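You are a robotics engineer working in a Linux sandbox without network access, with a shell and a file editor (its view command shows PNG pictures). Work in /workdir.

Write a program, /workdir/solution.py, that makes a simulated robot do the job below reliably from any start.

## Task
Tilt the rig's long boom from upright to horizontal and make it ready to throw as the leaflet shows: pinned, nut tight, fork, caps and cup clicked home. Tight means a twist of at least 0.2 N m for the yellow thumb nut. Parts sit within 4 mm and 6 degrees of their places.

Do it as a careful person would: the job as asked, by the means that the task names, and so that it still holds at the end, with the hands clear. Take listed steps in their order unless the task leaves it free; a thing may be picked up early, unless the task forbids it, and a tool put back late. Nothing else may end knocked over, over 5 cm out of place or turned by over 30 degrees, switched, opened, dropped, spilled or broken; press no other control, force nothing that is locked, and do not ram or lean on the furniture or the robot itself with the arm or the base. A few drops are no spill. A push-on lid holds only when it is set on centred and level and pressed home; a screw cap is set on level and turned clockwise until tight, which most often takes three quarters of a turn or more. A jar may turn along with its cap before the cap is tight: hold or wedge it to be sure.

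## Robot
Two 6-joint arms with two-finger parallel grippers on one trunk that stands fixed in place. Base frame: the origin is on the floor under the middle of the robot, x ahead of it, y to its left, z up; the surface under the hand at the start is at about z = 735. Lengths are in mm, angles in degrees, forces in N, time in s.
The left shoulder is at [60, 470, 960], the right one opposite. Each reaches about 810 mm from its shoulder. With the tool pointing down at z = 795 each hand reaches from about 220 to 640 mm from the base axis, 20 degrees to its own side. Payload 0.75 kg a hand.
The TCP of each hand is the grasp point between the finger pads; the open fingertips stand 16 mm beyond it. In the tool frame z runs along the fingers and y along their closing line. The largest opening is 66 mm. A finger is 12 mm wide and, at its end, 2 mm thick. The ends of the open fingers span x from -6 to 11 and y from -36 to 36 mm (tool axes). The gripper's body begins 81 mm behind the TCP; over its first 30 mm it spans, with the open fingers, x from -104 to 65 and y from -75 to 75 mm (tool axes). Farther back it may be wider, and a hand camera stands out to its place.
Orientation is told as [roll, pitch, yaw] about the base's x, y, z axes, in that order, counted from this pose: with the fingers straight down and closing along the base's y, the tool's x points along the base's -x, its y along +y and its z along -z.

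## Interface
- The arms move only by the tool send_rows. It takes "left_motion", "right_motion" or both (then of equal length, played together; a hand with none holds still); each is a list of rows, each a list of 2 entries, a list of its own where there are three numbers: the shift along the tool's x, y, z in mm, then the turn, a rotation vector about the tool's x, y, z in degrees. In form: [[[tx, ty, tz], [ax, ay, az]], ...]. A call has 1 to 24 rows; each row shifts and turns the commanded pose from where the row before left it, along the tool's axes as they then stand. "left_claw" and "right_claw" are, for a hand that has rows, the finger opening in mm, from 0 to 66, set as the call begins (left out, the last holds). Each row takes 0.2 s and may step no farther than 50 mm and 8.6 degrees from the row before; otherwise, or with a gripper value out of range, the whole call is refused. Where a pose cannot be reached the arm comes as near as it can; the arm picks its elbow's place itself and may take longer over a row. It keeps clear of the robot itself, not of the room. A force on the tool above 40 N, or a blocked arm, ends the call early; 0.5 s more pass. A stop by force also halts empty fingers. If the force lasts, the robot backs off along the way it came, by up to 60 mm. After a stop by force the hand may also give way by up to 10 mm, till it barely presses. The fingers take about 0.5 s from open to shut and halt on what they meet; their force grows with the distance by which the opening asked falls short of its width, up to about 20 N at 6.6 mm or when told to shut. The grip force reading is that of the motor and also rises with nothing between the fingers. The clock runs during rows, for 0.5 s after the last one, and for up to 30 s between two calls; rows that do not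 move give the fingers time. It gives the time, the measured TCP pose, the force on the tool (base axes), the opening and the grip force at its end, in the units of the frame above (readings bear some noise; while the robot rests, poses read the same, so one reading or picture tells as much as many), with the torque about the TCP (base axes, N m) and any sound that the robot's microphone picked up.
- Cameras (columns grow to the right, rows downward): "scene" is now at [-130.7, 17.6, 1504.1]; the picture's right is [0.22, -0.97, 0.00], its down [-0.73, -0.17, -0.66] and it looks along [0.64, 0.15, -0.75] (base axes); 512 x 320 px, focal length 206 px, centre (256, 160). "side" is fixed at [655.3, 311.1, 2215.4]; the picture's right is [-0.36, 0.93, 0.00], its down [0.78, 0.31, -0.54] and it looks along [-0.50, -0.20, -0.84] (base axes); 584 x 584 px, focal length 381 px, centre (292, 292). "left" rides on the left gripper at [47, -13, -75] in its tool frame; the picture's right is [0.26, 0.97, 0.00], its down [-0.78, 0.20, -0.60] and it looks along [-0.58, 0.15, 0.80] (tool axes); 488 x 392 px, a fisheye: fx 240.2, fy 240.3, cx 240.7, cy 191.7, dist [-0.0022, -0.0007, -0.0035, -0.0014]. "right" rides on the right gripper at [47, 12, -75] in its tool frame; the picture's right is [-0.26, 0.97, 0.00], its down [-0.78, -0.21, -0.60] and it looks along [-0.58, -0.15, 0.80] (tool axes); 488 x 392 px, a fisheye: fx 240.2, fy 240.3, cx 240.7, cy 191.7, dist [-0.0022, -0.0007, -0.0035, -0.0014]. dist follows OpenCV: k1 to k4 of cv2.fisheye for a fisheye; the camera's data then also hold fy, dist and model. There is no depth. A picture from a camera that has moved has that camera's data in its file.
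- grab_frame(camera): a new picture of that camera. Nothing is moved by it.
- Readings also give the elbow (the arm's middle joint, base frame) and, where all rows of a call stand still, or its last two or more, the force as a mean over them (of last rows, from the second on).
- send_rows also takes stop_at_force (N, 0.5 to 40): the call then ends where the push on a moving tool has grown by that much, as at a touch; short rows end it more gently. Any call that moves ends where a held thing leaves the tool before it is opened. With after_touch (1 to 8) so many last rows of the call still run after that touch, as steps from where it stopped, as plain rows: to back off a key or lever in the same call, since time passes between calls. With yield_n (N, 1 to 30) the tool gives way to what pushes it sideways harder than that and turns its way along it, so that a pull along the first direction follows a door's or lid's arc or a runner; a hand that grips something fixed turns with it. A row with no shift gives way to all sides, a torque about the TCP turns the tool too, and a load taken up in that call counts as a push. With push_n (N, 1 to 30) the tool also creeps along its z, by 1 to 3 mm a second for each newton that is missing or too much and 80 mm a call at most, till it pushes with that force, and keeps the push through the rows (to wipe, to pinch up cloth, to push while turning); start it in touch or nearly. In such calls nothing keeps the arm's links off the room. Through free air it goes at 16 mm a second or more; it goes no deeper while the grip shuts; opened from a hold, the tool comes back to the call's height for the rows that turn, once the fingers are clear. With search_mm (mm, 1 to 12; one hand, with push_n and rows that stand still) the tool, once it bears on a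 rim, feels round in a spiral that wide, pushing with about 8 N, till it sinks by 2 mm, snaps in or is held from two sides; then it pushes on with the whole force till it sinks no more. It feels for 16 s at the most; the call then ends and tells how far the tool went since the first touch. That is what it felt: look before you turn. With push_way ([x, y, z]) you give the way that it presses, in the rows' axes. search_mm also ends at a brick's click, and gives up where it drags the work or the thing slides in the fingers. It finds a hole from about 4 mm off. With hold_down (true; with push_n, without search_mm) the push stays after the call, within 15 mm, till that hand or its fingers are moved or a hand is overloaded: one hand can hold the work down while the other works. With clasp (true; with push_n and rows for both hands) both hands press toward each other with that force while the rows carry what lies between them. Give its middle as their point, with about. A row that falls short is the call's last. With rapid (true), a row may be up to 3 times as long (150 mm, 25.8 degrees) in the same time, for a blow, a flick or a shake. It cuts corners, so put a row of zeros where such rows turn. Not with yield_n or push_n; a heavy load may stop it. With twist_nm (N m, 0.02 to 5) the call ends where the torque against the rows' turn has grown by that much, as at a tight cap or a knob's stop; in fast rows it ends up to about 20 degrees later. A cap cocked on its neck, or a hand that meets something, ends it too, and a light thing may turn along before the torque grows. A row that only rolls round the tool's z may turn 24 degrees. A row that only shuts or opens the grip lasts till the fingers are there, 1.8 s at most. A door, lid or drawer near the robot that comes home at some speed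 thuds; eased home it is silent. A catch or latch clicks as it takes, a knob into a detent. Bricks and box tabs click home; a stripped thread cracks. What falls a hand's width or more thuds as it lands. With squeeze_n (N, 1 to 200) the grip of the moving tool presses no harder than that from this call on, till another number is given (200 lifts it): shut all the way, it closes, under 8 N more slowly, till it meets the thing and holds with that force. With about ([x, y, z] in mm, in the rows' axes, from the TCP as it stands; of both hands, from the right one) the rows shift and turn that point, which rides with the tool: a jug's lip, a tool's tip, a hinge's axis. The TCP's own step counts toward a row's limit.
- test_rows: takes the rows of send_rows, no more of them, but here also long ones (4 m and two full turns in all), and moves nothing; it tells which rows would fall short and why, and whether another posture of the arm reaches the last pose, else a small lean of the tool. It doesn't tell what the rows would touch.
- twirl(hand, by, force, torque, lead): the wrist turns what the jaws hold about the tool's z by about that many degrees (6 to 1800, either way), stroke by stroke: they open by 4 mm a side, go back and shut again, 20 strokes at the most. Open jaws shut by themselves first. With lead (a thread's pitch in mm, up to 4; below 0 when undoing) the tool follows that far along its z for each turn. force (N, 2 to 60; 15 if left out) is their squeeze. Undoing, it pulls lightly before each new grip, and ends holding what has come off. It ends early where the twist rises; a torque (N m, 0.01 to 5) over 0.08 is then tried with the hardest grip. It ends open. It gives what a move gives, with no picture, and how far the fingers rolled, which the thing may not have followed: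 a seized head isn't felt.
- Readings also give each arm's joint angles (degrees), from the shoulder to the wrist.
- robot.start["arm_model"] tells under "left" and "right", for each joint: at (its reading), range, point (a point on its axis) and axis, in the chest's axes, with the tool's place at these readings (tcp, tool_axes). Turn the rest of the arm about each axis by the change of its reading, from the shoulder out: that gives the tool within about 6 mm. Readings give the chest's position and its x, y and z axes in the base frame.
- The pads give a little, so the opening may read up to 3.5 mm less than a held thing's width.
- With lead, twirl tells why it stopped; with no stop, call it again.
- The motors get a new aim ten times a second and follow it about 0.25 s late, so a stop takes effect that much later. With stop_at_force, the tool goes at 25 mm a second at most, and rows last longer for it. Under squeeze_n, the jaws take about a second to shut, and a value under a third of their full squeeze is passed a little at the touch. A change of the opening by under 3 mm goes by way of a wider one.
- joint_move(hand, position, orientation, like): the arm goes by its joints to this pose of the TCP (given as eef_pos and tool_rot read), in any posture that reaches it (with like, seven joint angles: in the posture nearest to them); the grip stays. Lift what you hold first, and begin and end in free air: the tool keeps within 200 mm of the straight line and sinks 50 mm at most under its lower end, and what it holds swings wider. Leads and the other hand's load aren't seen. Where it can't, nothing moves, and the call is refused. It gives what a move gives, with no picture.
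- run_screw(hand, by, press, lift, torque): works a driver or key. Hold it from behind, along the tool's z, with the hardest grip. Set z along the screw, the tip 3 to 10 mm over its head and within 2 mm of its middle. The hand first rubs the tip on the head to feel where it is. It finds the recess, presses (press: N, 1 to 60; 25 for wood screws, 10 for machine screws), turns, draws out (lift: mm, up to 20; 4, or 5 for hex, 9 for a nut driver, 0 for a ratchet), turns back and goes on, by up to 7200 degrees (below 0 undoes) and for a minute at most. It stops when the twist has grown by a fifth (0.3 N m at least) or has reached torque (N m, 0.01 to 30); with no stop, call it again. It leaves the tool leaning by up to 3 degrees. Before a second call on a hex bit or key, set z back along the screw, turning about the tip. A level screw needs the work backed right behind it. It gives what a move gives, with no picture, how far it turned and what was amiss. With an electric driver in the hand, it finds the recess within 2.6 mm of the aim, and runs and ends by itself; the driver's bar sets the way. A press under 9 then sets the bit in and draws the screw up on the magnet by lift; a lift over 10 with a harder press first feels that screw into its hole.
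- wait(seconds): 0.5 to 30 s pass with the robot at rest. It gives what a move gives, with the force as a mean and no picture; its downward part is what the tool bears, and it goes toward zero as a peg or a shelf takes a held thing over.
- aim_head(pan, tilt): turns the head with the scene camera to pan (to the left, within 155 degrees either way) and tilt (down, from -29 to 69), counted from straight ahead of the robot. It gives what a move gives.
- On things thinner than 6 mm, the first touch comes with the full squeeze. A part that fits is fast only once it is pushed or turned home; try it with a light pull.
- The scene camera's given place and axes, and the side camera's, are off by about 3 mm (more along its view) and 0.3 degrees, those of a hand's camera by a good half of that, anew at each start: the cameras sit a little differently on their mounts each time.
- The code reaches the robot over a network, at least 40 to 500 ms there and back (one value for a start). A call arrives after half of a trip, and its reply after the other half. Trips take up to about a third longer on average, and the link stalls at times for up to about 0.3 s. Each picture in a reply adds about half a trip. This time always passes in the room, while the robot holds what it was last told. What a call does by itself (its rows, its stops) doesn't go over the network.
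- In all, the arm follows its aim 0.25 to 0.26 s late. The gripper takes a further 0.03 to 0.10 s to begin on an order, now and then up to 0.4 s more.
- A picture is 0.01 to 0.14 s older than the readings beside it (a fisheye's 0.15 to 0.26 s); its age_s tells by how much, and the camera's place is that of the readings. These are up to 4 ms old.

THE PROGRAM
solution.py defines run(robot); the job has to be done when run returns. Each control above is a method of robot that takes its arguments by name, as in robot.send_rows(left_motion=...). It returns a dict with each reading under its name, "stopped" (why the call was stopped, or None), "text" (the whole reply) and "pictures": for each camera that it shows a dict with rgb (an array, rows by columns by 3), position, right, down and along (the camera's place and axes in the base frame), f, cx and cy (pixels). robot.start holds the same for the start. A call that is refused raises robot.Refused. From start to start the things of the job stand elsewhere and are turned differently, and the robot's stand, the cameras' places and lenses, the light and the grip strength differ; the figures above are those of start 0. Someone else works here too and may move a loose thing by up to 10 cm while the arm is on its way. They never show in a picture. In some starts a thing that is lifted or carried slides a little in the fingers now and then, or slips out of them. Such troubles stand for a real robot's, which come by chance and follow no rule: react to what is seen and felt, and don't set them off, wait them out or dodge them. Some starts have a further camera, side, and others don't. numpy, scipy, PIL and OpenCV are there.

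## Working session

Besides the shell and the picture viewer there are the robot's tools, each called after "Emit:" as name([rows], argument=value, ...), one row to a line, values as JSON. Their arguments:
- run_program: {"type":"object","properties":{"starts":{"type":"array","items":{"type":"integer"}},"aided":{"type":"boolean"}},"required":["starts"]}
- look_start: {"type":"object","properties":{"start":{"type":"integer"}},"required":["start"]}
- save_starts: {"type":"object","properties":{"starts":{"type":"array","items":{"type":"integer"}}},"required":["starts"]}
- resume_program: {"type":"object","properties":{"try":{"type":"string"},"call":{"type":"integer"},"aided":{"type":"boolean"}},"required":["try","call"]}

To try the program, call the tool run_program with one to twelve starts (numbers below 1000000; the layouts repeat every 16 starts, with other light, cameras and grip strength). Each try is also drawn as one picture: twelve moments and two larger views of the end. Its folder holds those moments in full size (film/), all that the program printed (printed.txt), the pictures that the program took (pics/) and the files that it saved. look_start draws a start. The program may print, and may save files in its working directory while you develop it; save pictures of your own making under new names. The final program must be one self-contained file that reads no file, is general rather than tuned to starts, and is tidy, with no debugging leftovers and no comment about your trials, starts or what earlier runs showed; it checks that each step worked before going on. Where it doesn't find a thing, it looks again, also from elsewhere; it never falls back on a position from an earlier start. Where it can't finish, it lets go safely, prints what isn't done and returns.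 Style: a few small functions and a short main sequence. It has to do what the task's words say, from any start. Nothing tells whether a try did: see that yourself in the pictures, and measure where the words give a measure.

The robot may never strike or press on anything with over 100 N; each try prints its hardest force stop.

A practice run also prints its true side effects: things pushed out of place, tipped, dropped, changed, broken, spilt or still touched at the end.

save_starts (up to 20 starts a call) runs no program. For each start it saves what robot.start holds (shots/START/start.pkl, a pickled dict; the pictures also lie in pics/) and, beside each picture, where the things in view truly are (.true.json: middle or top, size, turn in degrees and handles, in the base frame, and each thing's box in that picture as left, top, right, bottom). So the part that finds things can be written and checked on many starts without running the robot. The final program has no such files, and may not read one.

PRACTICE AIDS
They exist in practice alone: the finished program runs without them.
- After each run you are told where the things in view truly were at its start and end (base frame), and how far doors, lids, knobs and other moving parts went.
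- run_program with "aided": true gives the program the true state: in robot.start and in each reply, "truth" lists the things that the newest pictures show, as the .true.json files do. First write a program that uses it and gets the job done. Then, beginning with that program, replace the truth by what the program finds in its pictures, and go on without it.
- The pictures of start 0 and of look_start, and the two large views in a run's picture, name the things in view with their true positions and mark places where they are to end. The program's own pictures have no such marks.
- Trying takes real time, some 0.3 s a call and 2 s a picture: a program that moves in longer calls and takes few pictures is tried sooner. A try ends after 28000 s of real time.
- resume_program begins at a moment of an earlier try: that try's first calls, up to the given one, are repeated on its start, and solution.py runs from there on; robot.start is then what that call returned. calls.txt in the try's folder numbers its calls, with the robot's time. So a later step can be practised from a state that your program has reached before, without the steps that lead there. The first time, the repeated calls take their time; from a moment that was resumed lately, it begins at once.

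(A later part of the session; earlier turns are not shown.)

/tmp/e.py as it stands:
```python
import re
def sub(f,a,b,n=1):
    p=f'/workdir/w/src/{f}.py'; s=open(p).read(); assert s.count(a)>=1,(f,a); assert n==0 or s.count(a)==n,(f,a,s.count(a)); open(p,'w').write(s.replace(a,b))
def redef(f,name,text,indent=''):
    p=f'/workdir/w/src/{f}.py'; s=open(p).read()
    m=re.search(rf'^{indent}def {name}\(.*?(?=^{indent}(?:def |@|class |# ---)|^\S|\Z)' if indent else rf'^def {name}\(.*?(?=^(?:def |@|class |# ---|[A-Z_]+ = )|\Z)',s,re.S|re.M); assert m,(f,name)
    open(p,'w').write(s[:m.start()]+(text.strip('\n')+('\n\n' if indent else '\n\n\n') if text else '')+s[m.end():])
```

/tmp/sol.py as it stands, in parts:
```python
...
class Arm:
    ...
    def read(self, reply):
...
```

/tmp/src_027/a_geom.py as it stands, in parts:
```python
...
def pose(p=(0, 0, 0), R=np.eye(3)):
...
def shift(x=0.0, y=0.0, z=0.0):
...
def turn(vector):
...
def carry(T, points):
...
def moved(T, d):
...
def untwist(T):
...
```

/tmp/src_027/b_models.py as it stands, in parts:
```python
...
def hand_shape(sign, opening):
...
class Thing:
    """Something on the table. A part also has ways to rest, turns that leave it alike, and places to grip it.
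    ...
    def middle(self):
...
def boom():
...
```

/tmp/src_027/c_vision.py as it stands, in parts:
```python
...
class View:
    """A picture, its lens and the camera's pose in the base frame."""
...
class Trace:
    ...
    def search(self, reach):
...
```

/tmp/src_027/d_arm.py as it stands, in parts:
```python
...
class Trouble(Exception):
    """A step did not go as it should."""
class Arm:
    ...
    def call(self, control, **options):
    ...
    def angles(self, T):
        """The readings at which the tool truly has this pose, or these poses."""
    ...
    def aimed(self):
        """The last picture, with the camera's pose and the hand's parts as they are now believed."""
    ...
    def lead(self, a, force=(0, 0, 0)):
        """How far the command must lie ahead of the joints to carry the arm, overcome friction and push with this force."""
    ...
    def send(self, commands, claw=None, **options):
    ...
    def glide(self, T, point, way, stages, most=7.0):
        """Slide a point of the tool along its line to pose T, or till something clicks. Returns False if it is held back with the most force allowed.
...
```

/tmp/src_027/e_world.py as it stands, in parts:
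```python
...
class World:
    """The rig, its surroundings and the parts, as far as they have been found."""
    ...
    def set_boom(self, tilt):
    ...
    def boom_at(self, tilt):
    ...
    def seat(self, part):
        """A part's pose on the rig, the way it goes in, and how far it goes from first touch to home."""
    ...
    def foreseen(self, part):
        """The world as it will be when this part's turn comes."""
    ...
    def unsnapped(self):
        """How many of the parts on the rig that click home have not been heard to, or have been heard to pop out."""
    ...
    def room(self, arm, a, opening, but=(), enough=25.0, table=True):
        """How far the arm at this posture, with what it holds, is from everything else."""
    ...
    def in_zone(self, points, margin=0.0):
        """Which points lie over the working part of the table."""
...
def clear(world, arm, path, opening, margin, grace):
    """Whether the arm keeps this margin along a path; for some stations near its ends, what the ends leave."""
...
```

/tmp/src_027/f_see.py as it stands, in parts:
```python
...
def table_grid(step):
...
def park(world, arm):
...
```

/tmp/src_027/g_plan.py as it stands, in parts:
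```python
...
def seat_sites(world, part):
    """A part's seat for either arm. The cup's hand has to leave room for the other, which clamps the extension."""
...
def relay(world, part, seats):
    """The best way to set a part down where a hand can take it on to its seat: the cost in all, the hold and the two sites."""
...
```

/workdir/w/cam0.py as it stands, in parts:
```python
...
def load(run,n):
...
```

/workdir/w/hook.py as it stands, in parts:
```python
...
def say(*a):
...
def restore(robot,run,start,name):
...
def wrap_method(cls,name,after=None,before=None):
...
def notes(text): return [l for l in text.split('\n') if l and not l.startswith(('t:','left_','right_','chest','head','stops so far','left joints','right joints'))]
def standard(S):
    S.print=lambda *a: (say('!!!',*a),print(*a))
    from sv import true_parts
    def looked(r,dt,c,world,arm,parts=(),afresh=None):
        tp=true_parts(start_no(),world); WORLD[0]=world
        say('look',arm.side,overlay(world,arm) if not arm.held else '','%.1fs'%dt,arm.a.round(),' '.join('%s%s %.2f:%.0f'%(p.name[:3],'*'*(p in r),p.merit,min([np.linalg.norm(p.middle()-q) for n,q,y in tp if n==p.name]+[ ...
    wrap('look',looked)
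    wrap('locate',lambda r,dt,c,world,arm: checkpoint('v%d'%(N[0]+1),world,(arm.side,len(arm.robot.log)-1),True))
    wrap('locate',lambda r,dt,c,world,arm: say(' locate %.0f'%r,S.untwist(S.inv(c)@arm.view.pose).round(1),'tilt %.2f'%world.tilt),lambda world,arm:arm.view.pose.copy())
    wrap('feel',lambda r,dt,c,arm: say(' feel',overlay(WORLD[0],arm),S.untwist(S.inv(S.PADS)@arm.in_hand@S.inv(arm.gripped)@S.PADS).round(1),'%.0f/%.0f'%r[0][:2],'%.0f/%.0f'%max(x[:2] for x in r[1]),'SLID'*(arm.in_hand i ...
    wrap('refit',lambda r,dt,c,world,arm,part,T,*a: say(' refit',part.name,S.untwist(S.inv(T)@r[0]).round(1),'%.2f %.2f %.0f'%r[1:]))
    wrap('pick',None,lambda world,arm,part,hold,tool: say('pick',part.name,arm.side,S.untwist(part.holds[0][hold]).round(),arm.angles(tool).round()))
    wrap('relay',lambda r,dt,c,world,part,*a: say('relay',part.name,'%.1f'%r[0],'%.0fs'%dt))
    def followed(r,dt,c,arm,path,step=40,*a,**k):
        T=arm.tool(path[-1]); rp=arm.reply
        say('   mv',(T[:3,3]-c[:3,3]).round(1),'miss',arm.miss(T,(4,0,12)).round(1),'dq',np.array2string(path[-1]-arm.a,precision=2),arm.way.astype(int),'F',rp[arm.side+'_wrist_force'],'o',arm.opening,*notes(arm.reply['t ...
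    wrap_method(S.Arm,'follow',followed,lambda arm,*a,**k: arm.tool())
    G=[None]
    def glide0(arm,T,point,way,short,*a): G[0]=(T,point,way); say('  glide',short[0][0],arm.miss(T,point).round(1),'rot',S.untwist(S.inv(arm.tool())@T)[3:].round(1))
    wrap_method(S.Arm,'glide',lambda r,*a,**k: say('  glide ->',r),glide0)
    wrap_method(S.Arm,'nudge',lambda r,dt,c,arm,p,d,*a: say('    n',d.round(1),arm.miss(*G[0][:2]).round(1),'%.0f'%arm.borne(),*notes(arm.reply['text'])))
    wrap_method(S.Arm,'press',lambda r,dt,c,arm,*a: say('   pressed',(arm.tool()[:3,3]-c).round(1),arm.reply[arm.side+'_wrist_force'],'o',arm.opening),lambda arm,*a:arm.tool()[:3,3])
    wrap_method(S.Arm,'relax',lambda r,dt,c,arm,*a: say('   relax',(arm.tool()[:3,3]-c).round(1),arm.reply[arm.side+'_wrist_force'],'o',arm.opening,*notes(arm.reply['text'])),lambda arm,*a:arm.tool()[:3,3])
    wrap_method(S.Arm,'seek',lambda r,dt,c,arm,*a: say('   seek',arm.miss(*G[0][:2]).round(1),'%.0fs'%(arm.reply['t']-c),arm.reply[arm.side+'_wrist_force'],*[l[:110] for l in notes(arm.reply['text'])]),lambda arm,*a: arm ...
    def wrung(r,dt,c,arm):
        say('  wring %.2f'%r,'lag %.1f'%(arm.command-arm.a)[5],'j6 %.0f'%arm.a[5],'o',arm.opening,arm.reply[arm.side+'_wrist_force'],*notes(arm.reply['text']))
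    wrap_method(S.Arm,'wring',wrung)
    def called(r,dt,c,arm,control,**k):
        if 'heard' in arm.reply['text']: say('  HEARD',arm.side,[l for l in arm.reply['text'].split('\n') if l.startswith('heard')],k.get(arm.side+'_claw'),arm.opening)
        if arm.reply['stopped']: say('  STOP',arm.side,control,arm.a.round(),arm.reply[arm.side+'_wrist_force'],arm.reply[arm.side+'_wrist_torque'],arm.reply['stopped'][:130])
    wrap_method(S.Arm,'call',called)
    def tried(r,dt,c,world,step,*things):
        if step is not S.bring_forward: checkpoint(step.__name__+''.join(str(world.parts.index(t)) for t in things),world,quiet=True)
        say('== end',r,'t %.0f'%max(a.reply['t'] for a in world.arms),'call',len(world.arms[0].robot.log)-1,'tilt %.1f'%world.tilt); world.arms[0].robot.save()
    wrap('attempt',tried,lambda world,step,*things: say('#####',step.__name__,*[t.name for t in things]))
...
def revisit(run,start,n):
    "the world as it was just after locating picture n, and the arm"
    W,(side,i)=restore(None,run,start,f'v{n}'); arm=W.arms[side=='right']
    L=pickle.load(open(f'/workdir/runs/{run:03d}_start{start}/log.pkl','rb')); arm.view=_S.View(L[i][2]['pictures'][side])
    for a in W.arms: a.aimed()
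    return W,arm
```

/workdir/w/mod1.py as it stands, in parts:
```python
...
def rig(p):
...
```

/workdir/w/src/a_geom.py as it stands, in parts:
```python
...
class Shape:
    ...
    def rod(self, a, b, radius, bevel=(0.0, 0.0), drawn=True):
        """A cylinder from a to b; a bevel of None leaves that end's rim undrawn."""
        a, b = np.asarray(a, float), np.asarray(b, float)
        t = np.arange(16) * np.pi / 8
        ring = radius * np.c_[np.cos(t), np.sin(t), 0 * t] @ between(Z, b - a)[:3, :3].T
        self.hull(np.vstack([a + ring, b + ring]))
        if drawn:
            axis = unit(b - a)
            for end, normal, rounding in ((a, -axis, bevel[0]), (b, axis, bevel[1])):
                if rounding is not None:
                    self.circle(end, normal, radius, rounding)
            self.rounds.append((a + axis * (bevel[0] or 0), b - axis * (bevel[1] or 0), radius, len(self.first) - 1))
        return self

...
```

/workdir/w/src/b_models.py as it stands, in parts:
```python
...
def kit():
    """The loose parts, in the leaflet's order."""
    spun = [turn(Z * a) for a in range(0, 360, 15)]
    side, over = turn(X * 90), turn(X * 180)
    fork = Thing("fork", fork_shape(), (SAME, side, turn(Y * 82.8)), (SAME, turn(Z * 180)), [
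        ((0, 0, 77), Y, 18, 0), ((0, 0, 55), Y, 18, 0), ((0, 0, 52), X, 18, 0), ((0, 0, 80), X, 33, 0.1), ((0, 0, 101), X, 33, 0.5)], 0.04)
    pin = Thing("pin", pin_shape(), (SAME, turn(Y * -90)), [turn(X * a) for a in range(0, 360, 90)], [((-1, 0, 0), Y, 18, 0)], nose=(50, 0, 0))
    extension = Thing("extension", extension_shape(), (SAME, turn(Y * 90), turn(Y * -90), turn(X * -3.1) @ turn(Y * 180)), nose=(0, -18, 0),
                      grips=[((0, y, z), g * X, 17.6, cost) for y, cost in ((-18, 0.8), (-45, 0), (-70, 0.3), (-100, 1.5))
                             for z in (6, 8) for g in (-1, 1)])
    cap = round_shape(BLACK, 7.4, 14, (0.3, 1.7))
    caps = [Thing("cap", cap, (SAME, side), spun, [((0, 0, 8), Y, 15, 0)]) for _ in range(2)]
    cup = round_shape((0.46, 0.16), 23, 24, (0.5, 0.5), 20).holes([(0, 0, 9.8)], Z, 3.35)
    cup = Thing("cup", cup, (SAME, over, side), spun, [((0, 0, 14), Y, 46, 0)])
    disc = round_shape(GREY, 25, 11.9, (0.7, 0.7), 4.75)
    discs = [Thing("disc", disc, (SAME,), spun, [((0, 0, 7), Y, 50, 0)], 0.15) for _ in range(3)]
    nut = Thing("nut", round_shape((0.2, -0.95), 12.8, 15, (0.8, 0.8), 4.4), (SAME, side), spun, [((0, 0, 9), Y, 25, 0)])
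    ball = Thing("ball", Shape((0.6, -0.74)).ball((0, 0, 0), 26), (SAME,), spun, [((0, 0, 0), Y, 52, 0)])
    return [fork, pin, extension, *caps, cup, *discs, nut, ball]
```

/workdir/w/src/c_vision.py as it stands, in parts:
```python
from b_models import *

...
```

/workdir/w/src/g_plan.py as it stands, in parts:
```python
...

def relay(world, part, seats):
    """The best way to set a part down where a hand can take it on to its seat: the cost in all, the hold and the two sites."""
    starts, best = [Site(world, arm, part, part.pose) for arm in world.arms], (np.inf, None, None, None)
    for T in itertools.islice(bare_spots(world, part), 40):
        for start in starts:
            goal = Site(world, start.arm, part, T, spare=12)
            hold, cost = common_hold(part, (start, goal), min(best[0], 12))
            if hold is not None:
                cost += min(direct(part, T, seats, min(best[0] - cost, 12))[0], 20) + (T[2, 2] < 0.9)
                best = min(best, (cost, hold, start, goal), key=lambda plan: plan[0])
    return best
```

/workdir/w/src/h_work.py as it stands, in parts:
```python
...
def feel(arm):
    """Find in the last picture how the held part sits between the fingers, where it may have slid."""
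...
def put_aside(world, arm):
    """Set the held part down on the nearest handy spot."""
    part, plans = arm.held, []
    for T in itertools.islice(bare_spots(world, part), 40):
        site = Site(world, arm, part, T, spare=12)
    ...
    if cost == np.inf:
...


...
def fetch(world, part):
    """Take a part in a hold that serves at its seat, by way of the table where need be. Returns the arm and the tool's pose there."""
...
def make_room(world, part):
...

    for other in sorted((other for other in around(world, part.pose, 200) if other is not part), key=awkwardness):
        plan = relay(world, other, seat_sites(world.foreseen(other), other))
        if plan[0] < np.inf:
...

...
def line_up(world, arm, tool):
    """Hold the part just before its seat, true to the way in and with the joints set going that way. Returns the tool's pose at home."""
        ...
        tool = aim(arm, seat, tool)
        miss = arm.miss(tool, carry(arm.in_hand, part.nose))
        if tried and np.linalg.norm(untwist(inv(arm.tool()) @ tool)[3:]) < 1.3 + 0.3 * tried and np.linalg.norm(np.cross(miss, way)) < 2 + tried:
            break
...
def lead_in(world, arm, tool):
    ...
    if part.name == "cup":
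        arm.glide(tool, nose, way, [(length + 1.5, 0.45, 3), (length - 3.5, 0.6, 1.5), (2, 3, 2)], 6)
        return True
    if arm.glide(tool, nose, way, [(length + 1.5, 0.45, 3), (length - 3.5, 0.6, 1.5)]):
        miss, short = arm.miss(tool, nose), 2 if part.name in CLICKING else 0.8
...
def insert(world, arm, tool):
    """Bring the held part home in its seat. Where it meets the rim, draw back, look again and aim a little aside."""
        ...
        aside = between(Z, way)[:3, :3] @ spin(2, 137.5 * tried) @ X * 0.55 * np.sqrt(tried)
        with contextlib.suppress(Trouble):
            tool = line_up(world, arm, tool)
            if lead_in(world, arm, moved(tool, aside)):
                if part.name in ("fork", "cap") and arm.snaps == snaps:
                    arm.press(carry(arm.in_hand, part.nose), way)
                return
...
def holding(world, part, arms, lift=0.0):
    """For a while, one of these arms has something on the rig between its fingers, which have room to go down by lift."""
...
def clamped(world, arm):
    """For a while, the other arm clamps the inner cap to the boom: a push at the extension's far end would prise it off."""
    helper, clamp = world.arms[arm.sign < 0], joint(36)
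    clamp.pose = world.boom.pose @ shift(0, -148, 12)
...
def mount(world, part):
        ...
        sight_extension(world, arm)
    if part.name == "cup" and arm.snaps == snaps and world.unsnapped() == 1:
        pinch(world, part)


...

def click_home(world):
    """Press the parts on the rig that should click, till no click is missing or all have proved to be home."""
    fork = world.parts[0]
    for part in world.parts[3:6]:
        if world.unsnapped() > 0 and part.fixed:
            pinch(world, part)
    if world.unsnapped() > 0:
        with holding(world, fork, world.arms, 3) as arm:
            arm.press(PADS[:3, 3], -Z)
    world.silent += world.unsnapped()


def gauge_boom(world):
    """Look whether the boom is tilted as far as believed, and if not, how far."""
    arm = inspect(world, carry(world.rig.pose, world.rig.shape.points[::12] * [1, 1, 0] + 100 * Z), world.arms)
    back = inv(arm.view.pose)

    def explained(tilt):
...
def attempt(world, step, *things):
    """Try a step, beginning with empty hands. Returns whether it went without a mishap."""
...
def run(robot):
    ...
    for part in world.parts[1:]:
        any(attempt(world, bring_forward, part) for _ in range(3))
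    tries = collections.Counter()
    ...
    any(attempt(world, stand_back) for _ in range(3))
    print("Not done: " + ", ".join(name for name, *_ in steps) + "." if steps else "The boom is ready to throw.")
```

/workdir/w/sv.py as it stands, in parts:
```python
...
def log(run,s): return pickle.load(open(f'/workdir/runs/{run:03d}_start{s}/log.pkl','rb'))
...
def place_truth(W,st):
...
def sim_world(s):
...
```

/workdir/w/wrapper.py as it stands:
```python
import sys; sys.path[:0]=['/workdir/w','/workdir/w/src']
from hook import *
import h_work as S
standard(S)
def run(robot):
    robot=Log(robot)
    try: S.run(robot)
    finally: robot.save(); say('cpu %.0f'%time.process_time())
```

View /tmp/m.png

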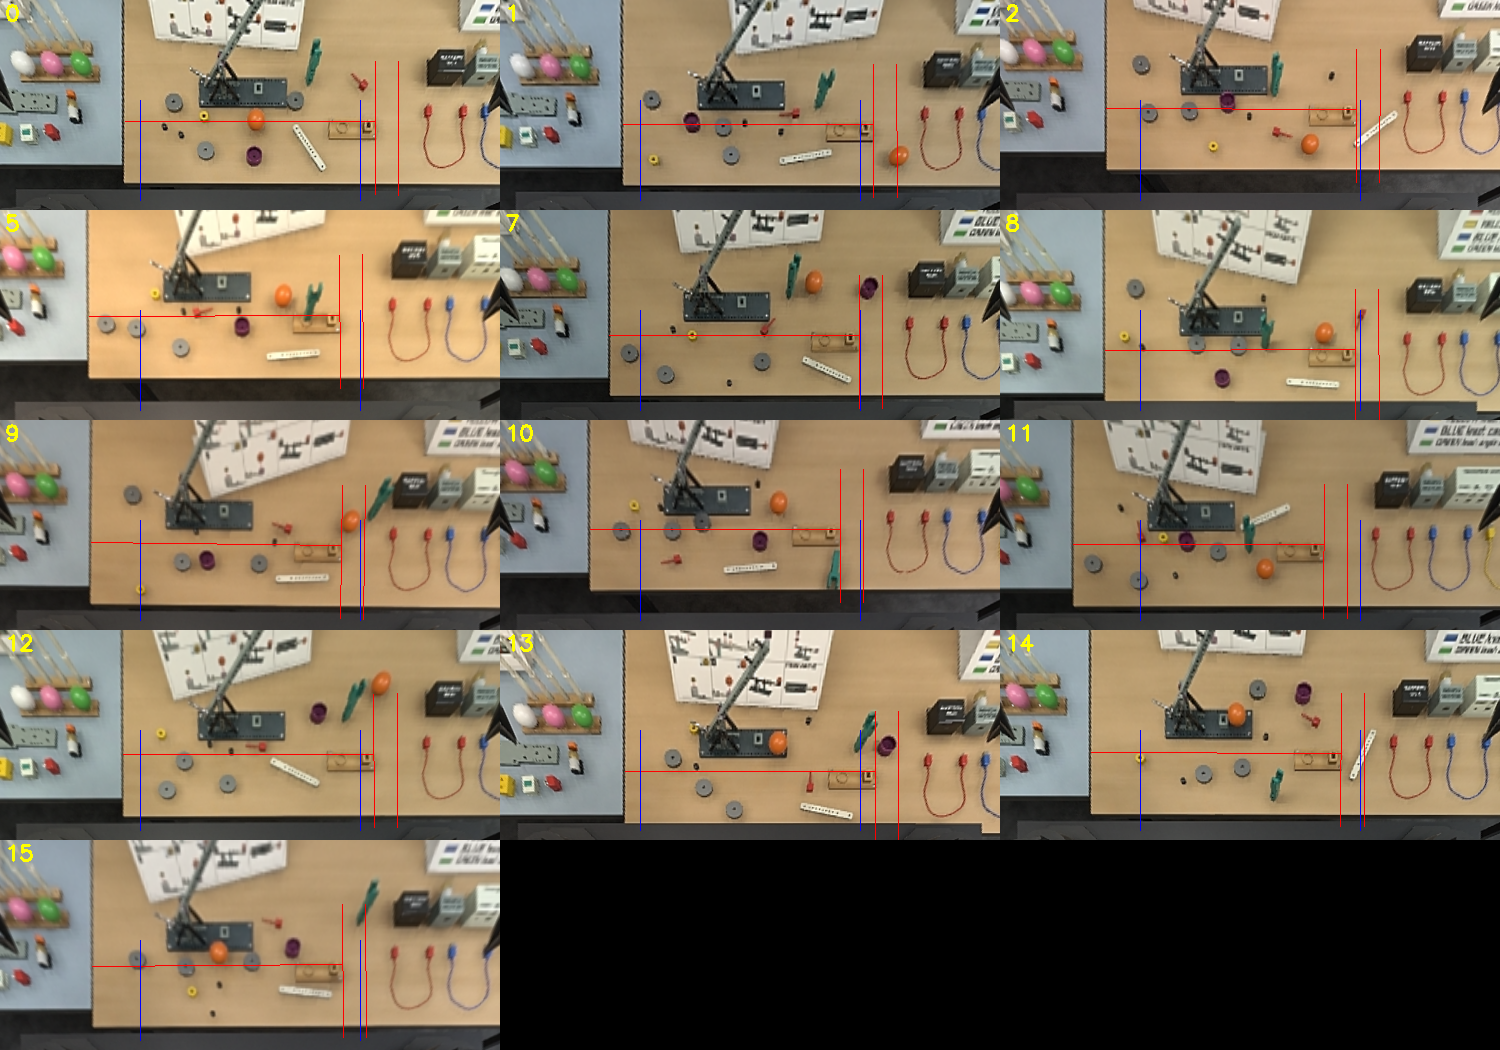

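```bash
cd /workdir/w; cat > /tmp/x.py <<'E'
import sys; sys.path.insert(0,'/tmp')
from e import *
redef('g_plan','bare_spots','''
def bare_spots(world, part, shunned=()):
    """Poses on bare table, before the rig or beyond it and well away from the shunned parts, at which a part might be set down."""
    points = table_grid(15).reshape(-1, 3)
    x, y, _ = carry(inv(world.rig.pose), points).T
    points = points[world.in_zone(points, 55) & (x < np.where(y < -340, 20, -80)) & (y > -510) & (points[:, 1] < 330)]
    for point in world.rng.permutation(np.vstack([points, points])):
        rest = part.rests[0 if world.rng.random() < 0.7 else world.rng.integers(len(part.rests))]
        T = turn(Z * world.rng.uniform(0, 360)) @ rest
        T = moved(T, point - carry(T, part.shape.middle) * [1, 1, 0])
        if all(np.linalg.norm(other.middle() - point) > 200 for other in shunned) and world.in_zone(carry(T, part.shape.points), 25).all():
            if world.gap(part.shape, T, [part], 30, table=False) >= 25:
                yield T
''')
sub('g_plan','def relay(world, part, seats):','def relay(world, part, seats, shunned=()):')
sub('g_plan','bare_spots(world, part), 40)','bare_spots(world, part, shunned), 50)')
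sub('h_work','seat_sites(world.foreseen(other), other))','seat_sites(world.foreseen(other), other), [part])')
sub('h_work','any(attempt(world, bring_forward, part) for _ in range(3))','any(attempt(world, bring_forward, part) for _ in range(7))')
redef('d_arm','press','''
    def press(self, way, most=13.0):
        """Push straight along this way, harder and harder, till something clicks. Returns whether it did."""
        start, snaps = self.tool(), self.snaps
        onward = self.angles(moved(start, way)) - self.a
        self.way = np.where(np.abs(onward) > 0.015, np.sign(onward), self.way)
        for force in np.linspace(2.5, most, 8):
            a = self.angles(moved(start, way * (0.3 - self.miss(start, (0, 0, 0)) @ way)))
            self.send([a + self.lead(a, force * way)] * 2)
            if self.snaps > snaps:
                return True
        return False
''','    ')
sub('h_work','''        miss = arm.miss(tool, carry(arm.in_hand, part.nose))
        if tried and''','''        if min(world.room(arm, arm.angles(moved(tool, -way * back)), arm.opening, [part], table=False) for back in (0, length + 22)) < -0.5:
            raise Trouble(f"the {part.name} has slid too far in the fingers")
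        miss = arm.miss(tool, carry(arm.in_hand, part.nose))
        if tried and''')
sub('h_work','''        arm.glide(tool, nose, way, [(length + 1.5, 0.45, 3), (length - 3.5, 0.6, 1.5), (2, 3, 2)], 6)
        return True
''','''        arm.glide(tool, nose, way, [(length + 1.5, 0.45, 3), (length - 1.5, 0.6, 1.5)], 6)
        return arm.snaps > snaps or (arm.miss(tool, nose) @ way < length + 1 and arm.press(way))
''')
sub('h_work','''        with contextlib.suppress(Trouble):
            tool = line_up(world, arm, tool)
''','''        tool = line_up(world, arm, tool)
        with contextlib.suppress(Trouble):
''')
sub('h_work','arm.press(carry(arm.in_hand, part.nose), way)','arm.press(way)')
sub('h_work','''    if part.name == "cup" and arm.snaps == snaps and world.unsnapped() == 1:
        pinch(world, part)
''','')
redef('h_work','pinch','''
def pinch(world, cap):
    """Squeeze a cap onto its peg from above and below, so that nothing bends; the boom's play takes up the rest."""
    spot = joint()
    spot.pose = world.boom_at(np.mean(PLAY)) @ inv(world.boom.pose) @ cap.pose @ shift(z=-4)
    with holding(world, spot, world.arms) as arm:
        arm.call("wait", seconds=1)
''')
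redef('h_work','click_home','''
def click_home(world):
    """Press the parts on the rig that should click, till no click is missing or each has had its turn."""
    fork, _, _, *caps, cup = world.parts[:6]
    for cap in caps:
        if world.unsnapped() > 0 and cap.fixed:
            pinch(world, cap)
    if world.unsnapped() > 0:
        with holding(world, fork, world.arms, 3) as arm:
            arm.press(-Z)
    if world.unsnapped() > 0 and cup.fixed:
        arm = seat_sites(world, cup)[0].arm
        park(world, arm)
        with clamped(world, arm), holding(world, cup, [arm], 5):
            arm.press(-Z)
    world.silent += max(world.unsnapped(), 0)
''')
sub('h_work','joint(36)','joint()')
redef('b_models','joint','''
def joint():
    """The boom with the extension and a cap on it, as something to pinch from below and above."""
    return Thing("joint", SPECK, twins=[turn(Y * a) for a in (0, -10, 10)], grips=[((-3, 0, 0), g * Z, 36, 0) for g in (-1, 1)])
''')
sub('h_work','''    print("Not done: " + ", ".join(name for name, *_ in steps) + "." if steps else "The boom is ready to throw.")''',
'''    left = [name for name, *_ in steps] + ["hear every part click home"] * (world.silent > 0)
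    print("Not done: " + ", ".join(left) + "." if left else "The boom is ready to throw.")''')
E
python - < /tmp/x.py
cat > /tmp/b.py <<'E'
from hook import *
from sv import *
import h_work as S, io
FIX=pickle.load(open('/workdir/w/fix.pkl','rb'))
out=[]
def find(world,part): pass
def pass_on(world,part,plan): out.append('%s>%s%s'%(part.name[:3],plan[2].arm.side[0],tuple(plan[3].pose[:2,3].round(-1).astype(int).tolist()))); part.pose=plan[3].pose
def pick(world,arm,part,hold,tool): pass
def mount(world,part):
    S.fetch(world,part); part.pose,part.fixed=world.seat(part)[0],True
def lower(world): world.set_boom(0)
def tighten(world): world.tight=True
S.find,S.pass_on,S.pick,S.mount,S.lower_boom,S.tighten=find,pass_on,pick,mount,lower,tighten
S.stand_back=lambda w:None; S.World.unsnapped=lambda s:0
S.print=lambda *a: out.append(a[0].replace('Mishap: the ','!').replace('The boom is ready to throw.','OK'))
for s in eval(os.environ.get('L','range(16)')):
  for seed in range(int(os.environ.get('N',1))):
    W=sim_world(s); t=time.time(); out.clear(); W.rng=np.random.default_rng(seed)
    if s in FIX: W.rig.pose,W.leaflet.pose,W.holder.pose,W.zone=FIX[s]; W.set_boom(55); place_truth(W,s)
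    if s==10: p=W.parts[0]; c=p.middle(); p.pose=turn(Z*-97)@p.rests[1]; p.pose=moved(p.pose,np.r_[(c-p.middle())[:2],TABLE])
    for a in W.arms: a.aimed(); a.error[6:8]=W.rng.normal(size=2)*5
    for p in W.parts:
        if p.pose is None: out.append(p.name+'?'); p.pose=next(bare_spots(W,p))
    S.begin=lambda r:W
    S.run(None); print(s,*out,'%.0fs'%(time.time()-t),flush=True)
E
(L='range(0,16,2)' python - < /tmp/b.py > /tmp/o1.txt 2>&1 &  L='range(1,16,2)' python - < /tmp/b.py > /tmp/o2.txt 2>&1; wait); cat /tmp/o1.txt /tmp/o2.txt | cut -c1-400
```

```text
0 dis>r(320, -90) cap>l(400, 40) cap>l(400, 40) OK 49s
2 cap? OK 15s
4 pin>r(440, -310) OK 34s
6 bal>r(500, -400) for>l(400, 0) pin>r(310, -420) cap>l(420, -30) OK 57s
8 cap>r(360, -100) OK 36s
10 bal>r(500, -330) !cap was hemmed in. cap>r(440, 60) for>r(400, 120) ext>r(340, -270) OK 49s
12 pin>r(320, -320) cap>l(340, -30) OK 28s
14 cap? dis>r(360, -60) bal>r(520, -270) for>l(410, 90) pin>r(330, -170) OK 36s
1 cup>l(360, -100) OK 40s
3 cap>l(350, 260) OK 49s
5 for>r(380, 30) cap>l(420, -60) OK 45s
7 ext>r(460, -160) OK 29s
9 pin>r(290, 10) OK 37s
11 for>r(360, 30) ext>r(320, 100) cup>l(410, -20) OK 39s
13 OK 42s
15 pin>r(370, -50) OK 19s
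```

```bash
cd /workdir/w; grep -n '^look' ../runs/027_start30/trace.txt | head -14 | cut -c1-220; sed -e 's/^    if s==10:.*/    W,_=restore(None,27,30,"v13"); W.rng=np.random.default_rng(seed+int(os.environ["O"])); [setattr(a,"a",a.home) for a in W.arms]/' /tmp/b.py > /tmp/b14.py; (O=0 N=3 L='[14]' python - < /tmp/b14.py > /tmp/o1.txt 2>&1 & O=10 N=3 L='[14]' python - < /tmp/b14.py > /tmp/o2.txt 2>&1; wait); cat /tmp/o1.txt /tmp/o2.txt | cut -c1-500
```

```text
5:look left 1 10.1s [-31.  13. 106.  -8.  37.   9.] for 0.08:1 pin 0.08:0 ext* 0.08:5 cap* 0.26:276 cap 0.08:1 cup 0.08:2 dis 0.09:1 dis* 0.31:1 dis* 0.16:0 nut 0.06:1 bal* 0.18:1
8:look left 2 7.7s [-47.  19. 101.  26.  38. -47.] for 0.08:1 pin* 0.26:2 ext 0.08:5 cap* 0.58:276 cap* 0.29:235 cup* 0.18:2 dis 0.09:1 dis 0.31:1 dis 0.16:0 nut* 0.16:2 bal* 0.55:0
12:look right 3 9.4s [59. 47. 45.  1. 63.  6.] for 0.08:1 pin 0.26:2 ext 0.08:5 cap* 0.44:277 cap 0.29:235 cup 0.18:2 dis* 0.09:0 dis 0.31:1 dis* 0.33:0 nut 0.16:2 bal* 0.68:1
15:look right 4 8.8s [60. 49. 50.  2. 42. 11.] for 0.08:1 pin 0.26:2 ext 0.08:5 cap 0.44:277 cap* 0.28:231 cup 0.18:2 dis 0.09:0 dis 0.31:1 dis* 0.33:0 nut* 0.46:1 bal* 0.77:1
18:look right 5 8.3s [68. 18. 91.  3. 72.  6.] for* 0.40:1 pin* 0.21:5 ext* 0.35:2 cap 0.44:277 cap 0.28:231 cup 0.18:2 dis* 0.31:0 dis* 0.39:1 dis 0.33:0 nut 0.46:1 bal 0.77:1
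22:look right 6 5.1s [39. 29. 82.  1. 47. 22.] for 0.40:1 pin* 0.79:0 ext 0.35:2 cap* 0.44:277 cap 0.28:231 cup* 0.49:1 dis 0.31:0 dis 0.39:1 dis* 0.34:0 nut 0.46:1 bal* 0.69:0
27:look right 7 5.8s [ 21.  14. 111.   3.  43.  27.] for 0.40:1 pin* 0.76:1 ext* 0.82:2 cap 0.44:277 cap 0.28:231 cup 0.49:1 dis 0.31:0 dis 0.39:1 dis* 0.26:2 nut 0.46:1 bal 0.69:0
32:look right 8 5.3s [ 55.  39.  69. -16.  52.  53.] for 0.40:1 pin* 0.54:1 ext 0.82:2 cap* 0.34:277 cap 0.28:231 cup 0.49:1 dis 0.31:0 dis 0.39:1 dis* 0.40:0 nut 0.46:1 bal* 0.73:1
35:look right 9 4.9s [46. 40. 71.  3. 47. 47.] for 0.40:1 pin 0.54:1 ext 0.82:2 cap* 0.90:278 cap 0.28:231 cup 0.49:1 dis 0.31:0 dis 0.39:1 dis* 0.40:1 nut 0.46:1 bal* 0.84:0
40:look right 10 7.6s [48. 43. 72.  5. 43. 40.] for 0.40:1 pin 0.54:1 ext 0.82:2 cap* 1.00:277 cap 0.28:231 cup 0.49:1 dis 0.31:0 dis 0.39:1 dis* 0.44:0 nut 0.46:1 bal* 0.84:0
43:look right 11 4.5s [ 57.  45.  67. -33.  47.  82.] for 0.40:1 pin* 0.65:1 ext 0.82:2 cap* 0.87:277 cap 0.28:231 cup 0.49:1 dis 0.31:0 dis 0.39:1 dis* 0.45:1 nut 0.46:1 bal* 0.84:0
51:look right 12 8.7s [ 39.  50.  71.  55.  31. -81.] cap 0.87:277 cap 0.28:231 bal* 0.75:0
54:look right 13 3.7s [ 40.  55.  64.  53.  31. -78.] cap 0.87:277 cap 0.28:231 bal* 0.59:0
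69:look right  5.4s [  37.   41.   92.   62.   50. -121.] for* 0.56:1 cap* 0.87:277 dis 0.39:1
14 bal>r(480, -270) !cap was hemmed in. dis>r(360, -60) !cap was hemmed in. cap>r(320, 40) !cap was hemmed in. dis>l(380, 240) !cap was hemmed in. dis>l(320, 120) !cap was hemmed in. dis>r(350, -30) !cap was hemmed in. dis>l(320, -20) !cap was hemmed in. for>l(360, 60) pin>r(410, -10) dis>l(320, 90) dis>l(340, 320) !cap is out of reach. !cap is out of reach. !cap is out of reach. !cap is out of reach. !cap is out of reach. !cap is out of reach. Not done: fit the cap, fit the cup, fit the disc, f
14 bal>r(360, -80) !cap was hemmed in. dis>r(320, -150) !cap was hemmed in. cap>r(320, 60) !cap was hemmed in. dis>l(340, 240) !cap was hemmed in. dis>l(320, 120) !cap was hemmed in. dis>l(350, 150) !cap was hemmed in. dis>l(340, 150) !cap was hemmed in. for>l(420, -20) pin>r(320, -10) dis>l(340, 20) dis>l(320, 60) dis>l(340, 30) dis>l(320, 80) Mishap: there is no way to hold the cap. dis>l(340, 120) dis>l(320, 90) dis>l(350, 160) dis>l(340, 0) Mishap: there is no way to hold the cap. dis>l(340,
14 bal>r(320, -180) !cap was hemmed in. dis>r(380, -60) !cap was hemmed in. cap>r(320, -20) !cap was hemmed in. dis>l(320, 40) !cap was hemmed in. dis>l(320, 260) !cap was hemmed in. dis>r(360, -60) !cap was hemmed in. dis>l(400, 220) !cap was hemmed in. for>l(400, 90) pin>r(390, -50) dis>l(350, 180) dis>l(360, 180) dis>l(340, -60) dis>l(340, 60) Mishap: there is no way to hold the cap. dis>l(340, 20) dis>l(340, 140) dis>l(410, 240) dis>l(380, 210) Mishap: there is no way to hold the cap. dis>l(
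14 bal>r(320, -180) !cap was hemmed in. cap>r(360, -60) !cap was hemmed in. dis>l(340, 40) !cap was hemmed in. dis>l(340, 320) !cap was hemmed in. dis>l(340, 240) !cap was hemmed in. !cap is out of reach. !cap is out of reach. cup>r(500, -270) !disc was hemmed in. pin>r(410, -40) !disc was hemmed in. pin>r(330, 20) !disc was hemmed in. !disc is out of reach. !disc is out of reach. !disc is out of reach. !disc is out of reach. for>r(410, -20) !cap is out of reach. !cap is out of reach. !cap is ou
14 bal>r(360, -80) !cap was hemmed in. cap>r(320, 90) !cap was hemmed in. dis>l(340, 210) !cap was hemmed in. dis>l(400, 260) !cap was hemmed in. bal>r(520, -280) !cap was hemmed in. !cap is out of reach. !cap is out of reach. pin>r(340, 20) !disc was hemmed in. dis>r(410, 20) for>l(400, 140) dis>l(320, -20) !cap is out of reach. !cap is out of reach. !cap is out of reach. !cap is out of reach. !cap is out of reach. !cap is out of reach. Not done: fit the cap, fit the cup, fit the disc, fit the 
14 bal>r(480, -300) !cap was hemmed in. dis>r(360, -60) !cap was hemmed in. cap>r(320, 60) !cap was hemmed in. dis>l(340, 300) !cap was hemmed in. dis>l(400, 240) !cap was hemmed in. dis>r(340, -20) !cap was hemmed in. dis>l(320, 140) !cap was hemmed in. for>l(400, 40) pin>r(390, -60) !cap is out of reach. !cap is out of reach. !cap is out of reach. !cap is out of reach. !cap is out of reach. !cap is out of reach. Not done: fit the cap, fit the cup, fit the disc, fit the disc, fit the disc, fit 
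```

```bash
cd /workdir/w; sed -i 's/\[setattr(a,"a",a.home) for a in W.arms\]/[setattr(a,"a",a.home) for a in W.arms]; W.parts[4].pose=shift(342,197,TABLE); [setattr(a,"held",None) for a in W.arms]/' /tmp/b14.py; (O=0 N=3 L='[14]' python - < /tmp/b14.py > /tmp/o1.txt 2>&1 & O=10 N=3 L='[14]' python - < /tmp/b14.py > /tmp/o2.txt 2>&1; wait); cat /tmp/o1.txt /tmp/o2.txt | cut -c1-500
```

```text
14 bal>r(360, -80) !disc was hemmed in. dis>r(320, -150) for>l(420, 210) pin>r(310, 30) OK 39s
14 dis>r(360, -60) bal>r(320, -160) for>l(420, 80) pin>r(310, 10) OK 33s
14 dis>r(360, -60) bal>r(320, -200) for>l(410, 90) pin>r(320, 20) OK 36s
14 bal>r(320, -210) !disc was hemmed in. cup>r(410, -60) !disc was hemmed in. cap>r(340, -90) !disc was hemmed in. pin>r(320, 40) !disc was hemmed in. cup>r(500, -220) !disc was hemmed in. !disc is out of reach. !disc is out of reach. for>r(420, -80) !disc is out of reach. !disc is out of reach. !disc is out of reach. !disc is out of reach. !disc is out of reach. !disc is out of reach. Not done: fit the disc, fit the nut, tighten the nut, fit the ball. 52s
14 pin>r(310, 0) !disc was hemmed in. dis>r(400, -60) bal>r(480, -280) for>r(320, -90) OK 39s
14 bal>r(380, -60) !disc was hemmed in. dis>r(320, -150) for>l(410, 200) pin>r(330, 60) OK 31s
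```

```bash
cd /workdir/w; sed -e 's/^S.stand_back=/R0=S.relay\ndef relay(world,part,seats,shunned=()):\n    r=R0(world,part,seats,shunned)\n    if part.name=="disc": out.append("[%.1f pick %s spots %d]"%(r[0],["%.1f"%common_hold(part,[Site(world,a,part,part.pose)])[1] for a in world.arms],sum(T[1,3]<50 for T in bare_spots(copy.deepcopy(world) if 0 else type("w",(World,),{"rng":np.random.default_rng(0),"__init__":lambda s:s.__dict__.update({k:v for k,v in world.__dict__.items() if k!="rng"})})(),part))))\n    return r\nS.relay=relay\nS.stand_back=/' /tmp/b14.py > /tmp/b15.py; O=10 N=1 L='[14]' python - < /tmp/b15.py | cut -c1-1500
```

```text
14 [inf pick ['inf', 'inf'] spots 54] [inf pick ['inf', 'inf'] spots 266] bal>r(320, -210) !disc was hemmed in. [inf pick ['inf', 'inf'] spots 40] [inf pick ['inf', 'inf'] spots 248] cup>r(410, -60) !disc was hemmed in. [inf pick ['inf', 'inf'] spots 24] [inf pick ['inf', 'inf'] spots 248] cap>r(340, -90) !disc was hemmed in. [inf pick ['inf', 'inf'] spots 22] [inf pick ['inf', 'inf'] spots 248] pin>r(320, 40) !disc was hemmed in. [inf pick ['inf', 'inf'] spots 70] [inf pick ['inf', 'inf'] spots 248] cup>r(500, -220) !disc was hemmed in. [inf pick ['inf', 'inf'] spots 20] [inf pick ['inf', 'inf'] spots 248] !disc is out of reach. [inf pick ['inf', 'inf'] spots 20] [inf pick ['inf', 'inf'] spots 248] !disc is out of reach. for>r(420, -80) [inf pick ['inf', 'inf'] spots 248] !disc is out of reach. [inf pick ['inf', 'inf'] spots 248] !disc is out of reach. [inf pick ['inf', 'inf'] spots 248] !disc is out of reach. [inf pick ['inf', 'inf'] spots 248] !disc is out of reach. [inf pick ['inf', 'inf'] spots 248] !disc is out of reach. [inf pick ['inf', 'inf'] spots 248] !disc is out of reach. Not done: fit the disc, fit the nut, tighten the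 nut, fit the ball. 79s
```

```bash
cd /workdir/w; cat > /tmp/x.py <<'E'
from hook import *
from sv import *
import h_work as S
st=pickle.load(open('/workdir/shots/14/start.pkl','rb')); print([j['range'] for j in st['arm_model']['right']['joints']] if 'joints' in st['arm_model']['right'] else st['arm_model']['right'])
W,_=restore(None,27,30,'mount0')
for a in W.arms: a.aimed()
d=max(W.parts[6:9],key=lambda p:p.middle()[0]); a=W.arms[1]; print(a.error.round(1))
for depth in (11,7,4.5,3):
 for lean in (-60,-56,-52.5,-49,-45,-41,-37.5,-30,30,37.5,41,45,49,52.5,56,60):
  best=[]
  for yaw in range(0,360,5):
    T=d.pose@turn(Z*yaw)@pose((0,0,7))@turn(Y*(180+lean))@shift(-PAD,0,depth-16); q=a.angles(T)
    if np.isnan(q).any(): continue
    h=hand_shape(1,66); low=(h.points@T[2,:3]).min()+T[2,3]-TABLE
    if low>0.5 and q[1]<72 and q[4]>13 and abs(q[5])<166: best.append((q[1].round(1),yaw,q.round(),round(low,1),round(W.room(a,q,66,[d],table=False),1)))
  if best: print(depth,lean,len(best),min(best,key=lambda b:b[0]))
E
python - < /tmp/x.py 2>&1 | sed 's/np.float64//g' | cut -c1-400
```

```text
{'at': [51.2, 13.55, 0.0, 84.59, 0.0, 82.57, 51.05], 'range': [[-175.0, 175.0], [-104.0, 70.0], [0.0, 0.0], [2.0, 178.0], [-175.0, 175.0], [-105.0, 126.0], [-175.0, 175.0]], 'point': [[60.0, -470.0, -48.1], [60.0, -470.0, 0.0], [60.0, -470.0, 0.0], [140.3, -370.1, 277.7], [264.4, -215.8, 249.4], [326.4, -138.6, 235.2], [325.6, -139.6, 130.5]], 'axis': [[0.0, 0.0, 1.0], [-0.7794, 0.6266, 0.0], [0.0
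[ 0.   0.1 -0.  -1.4  1.5  3.1  3.8  4.7  0.9 -0.1 -0.   0.3 -0.2 -0.1  0.2  0.  -0.1  0.1 -0.   0.  -0.  -0.   0.   0. ]
3 -56 10 ((63.1), 25, array([ 43.,  63.,  63., -93.,  14., 102.]), (0.5), (8.8))
3 -52.5 10 ((63.1), 25, array([ 43.,  63.,  61., -71.,  14.,  80.]), (0.6), (10.6))
3 -49 9 ((63.4), 25, array([ 43.,  63.,  58., -50.,  16.,  59.]), (0.7), (11.9))
3 -45 13 ((63.0), 40, array([39., 63., 57.,  5., 14., -7.]), (0.8), (10.5))
3 -41 12 ((64.4), 40, array([39., 64., 51.,  4., 21., -6.]), (0.9), (11.0))
3 -37.5 11 ((66.3), 40, array([39., 66., 46.,  3., 29., -5.]), (1.1), (11.5))
3 37.5 10 ((65.2), 225, array([ 37.,  65.,  49.,  11.,  27., 163.]), (1.5), (9.9))
3 41 11 ((63.8), 225, array([ 37.,  64.,  54.,  15.,  20., 159.]), (1.3), (9.2))
3 45 12 ((62.7), 225, array([ 37.,  63.,  59.,  23.,  13., 151.]), (1.2), (7.0))
```

```bash
cd /workdir/w; cat > /tmp/x.py <<'E'
import sys; sys.path.insert(0,'/tmp')
from e import *
sub('b_models','[((0, 0, 7), Y, 50, 0)], 0.15)','[((0, 0, 7), Y, 50, 0), ((0, 0, 8.5), Y, 50, 0.6)], 0.15)')
E
python - < /tmp/x.py; (O=0 N=4 L='[14]' python - < /tmp/b14.py > /tmp/o1.txt 2>&1 & O=10 N=4 L='[14]' python - < /tmp/b14.py > /tmp/o2.txt 2>&1; wait); cat /tmp/o1.txt /tmp/o2.txt | cut -c1-500
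```

```text
14 dis>r(360, -60) bal>r(520, -280) for>l(410, 180) pin>r(310, 10) OK 42s
14 dis>r(360, -60) bal>r(320, -160) for>l(420, 80) pin>r(310, 10) OK 44s
14 dis>r(360, -60) bal>r(320, -200) for>l(410, 90) pin>r(320, 20) OK 46s
14 dis>r(360, -60) bal>r(500, -270) for>l(320, 80) pin>r(420, -40) OK 50s
14 dis>r(360, -60) bal>r(320, -210) for>l(340, 280) pin>r(300, 50) OK 43s
14 dis>r(380, -60) bal>r(480, -260) for>l(420, 90) pin>r(340, -130) OK 47s
14 dis>r(380, -60) bal>r(500, -280) for>l(420, 80) pin>r(300, -80) OK 48s
14 dis>r(360, -60) bal>r(480, -300) for>r(340, -120) pin>r(340, -130) OK 48s
```

```bash
cd /workdir/w; cat > /tmp/f2.py <<'E'
from hook import *
from sv import *
import h_work as S
k=0
for r,s in eval(os.environ['L']):
    L=log(r,s)
    for l in open(f'/workdir/runs/{r:03d}_start{s}/trace.txt'):
        m=re.search(r' feel (\d+) \[(.*)\] (.*)',l)
        if not m: continue
        n=int(m[1]); old=np.array([float(v) for v in m[2].split()])
        W,(side,i)=restore(None,r,s,f'v{n}'); arm=W.arms[side=='right']; arm.view=View(L[i][2]['pictures'][side])
        for a in W.arms: a.aimed()
        try: f,o=S.feel(arm)
        except Exception as e: print(r,s,n,repr(e)); continue
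        k+=1; x=untwist(inv(S.PADS)@arm.in_hand@inv(arm.gripped)@S.PADS)
        if np.abs(x-old).max()>0.6: print(r,s,n,arm.held.name,old,'->',x.round(1),'%.0f/%.0f'%f[:2],'%.0f/%.0f'%max(y[:2] for y in o),flush=True)
print(k)
E
(L='[(25,16),(25,18),(25,21),(25,26),(27,18)]' python - < /tmp/f2.py > /tmp/o3.txt 2>&1 & L='[(25,27),(25,30),(27,21),(27,23)]' python - < /tmp/f2.py > /tmp/o4.txt 2>&1; wait); cat /tmp/o3.txt /tmp/o4.txt | cut -c1-200
```

```text
133
107
```

```bash
cd /workdir; python - <<'E'
p='w/hook.py'; s=open(p).read()
a=s.index("    wrap_method(S.Arm,'press'"); b=s.index("\n",a)
s=s[:a]+'''    PR=[None]
    def press0(arm,*a): PR[0]=arm.tool(); say('  press from',arm.miss(*G[0][:2]).round(1) if G[0] else '',arm.reply[arm.side+'_wrist_force'],arm.a.round(),arm.way); return arm.tool()[:3,3]
    def press1(r,dt,c,arm,*a): PR[0]=None; say('   pressed',r,(arm.tool()[:3,3]-c).round(1),arm.reply[arm.side+'_wrist_force'],'o',arm.opening)
    wrap_method(S.Arm,'press',press1,press0)
    wrap_method(S.Arm,'send',lambda r,dt,c,arm,*a,**k: PR[0] is not None and say('    s',(-arm.miss(PR[0],(4,0,12))).round(1),np.round(arm.reply[arm.side+'_wrist_force']).astype(int),*notes(arm.reply['text'])))'''+s[b:]
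s=s.replace("def tried(r,dt,c,world,step,*things):\n","def tried(r,dt,c,world,step,*things):\n        PR[0]=None\n")
open(p,'w').write(s)
E
cp w/wrapper.py solution.py; cd w; python pack.py /tmp/sol.py; python lint.py /tmp/sol.py | grep -v 'unused local'; cat pack.py
```

```text
2059 lines
unused globals {'run'}
{'__dict__'}
import glob,re,sys
out=[]
for f in sorted(glob.glob('/workdir/w/src/[a-z]_*.py')):
    s=open(f).read()
    s=re.sub(r'^from [a-z]_[a-z]+ import \*\n+','',s)
    out.append(s.rstrip('\n'))
s='\n\n\n'.join(out)+'\n'
s=s.replace("    arm.aimed()\n    return firm, slid\n","    arm.aimed()\n")
open(sys.argv[1],'w').write(s)
print(len(s.split('\n')),'lines')
```

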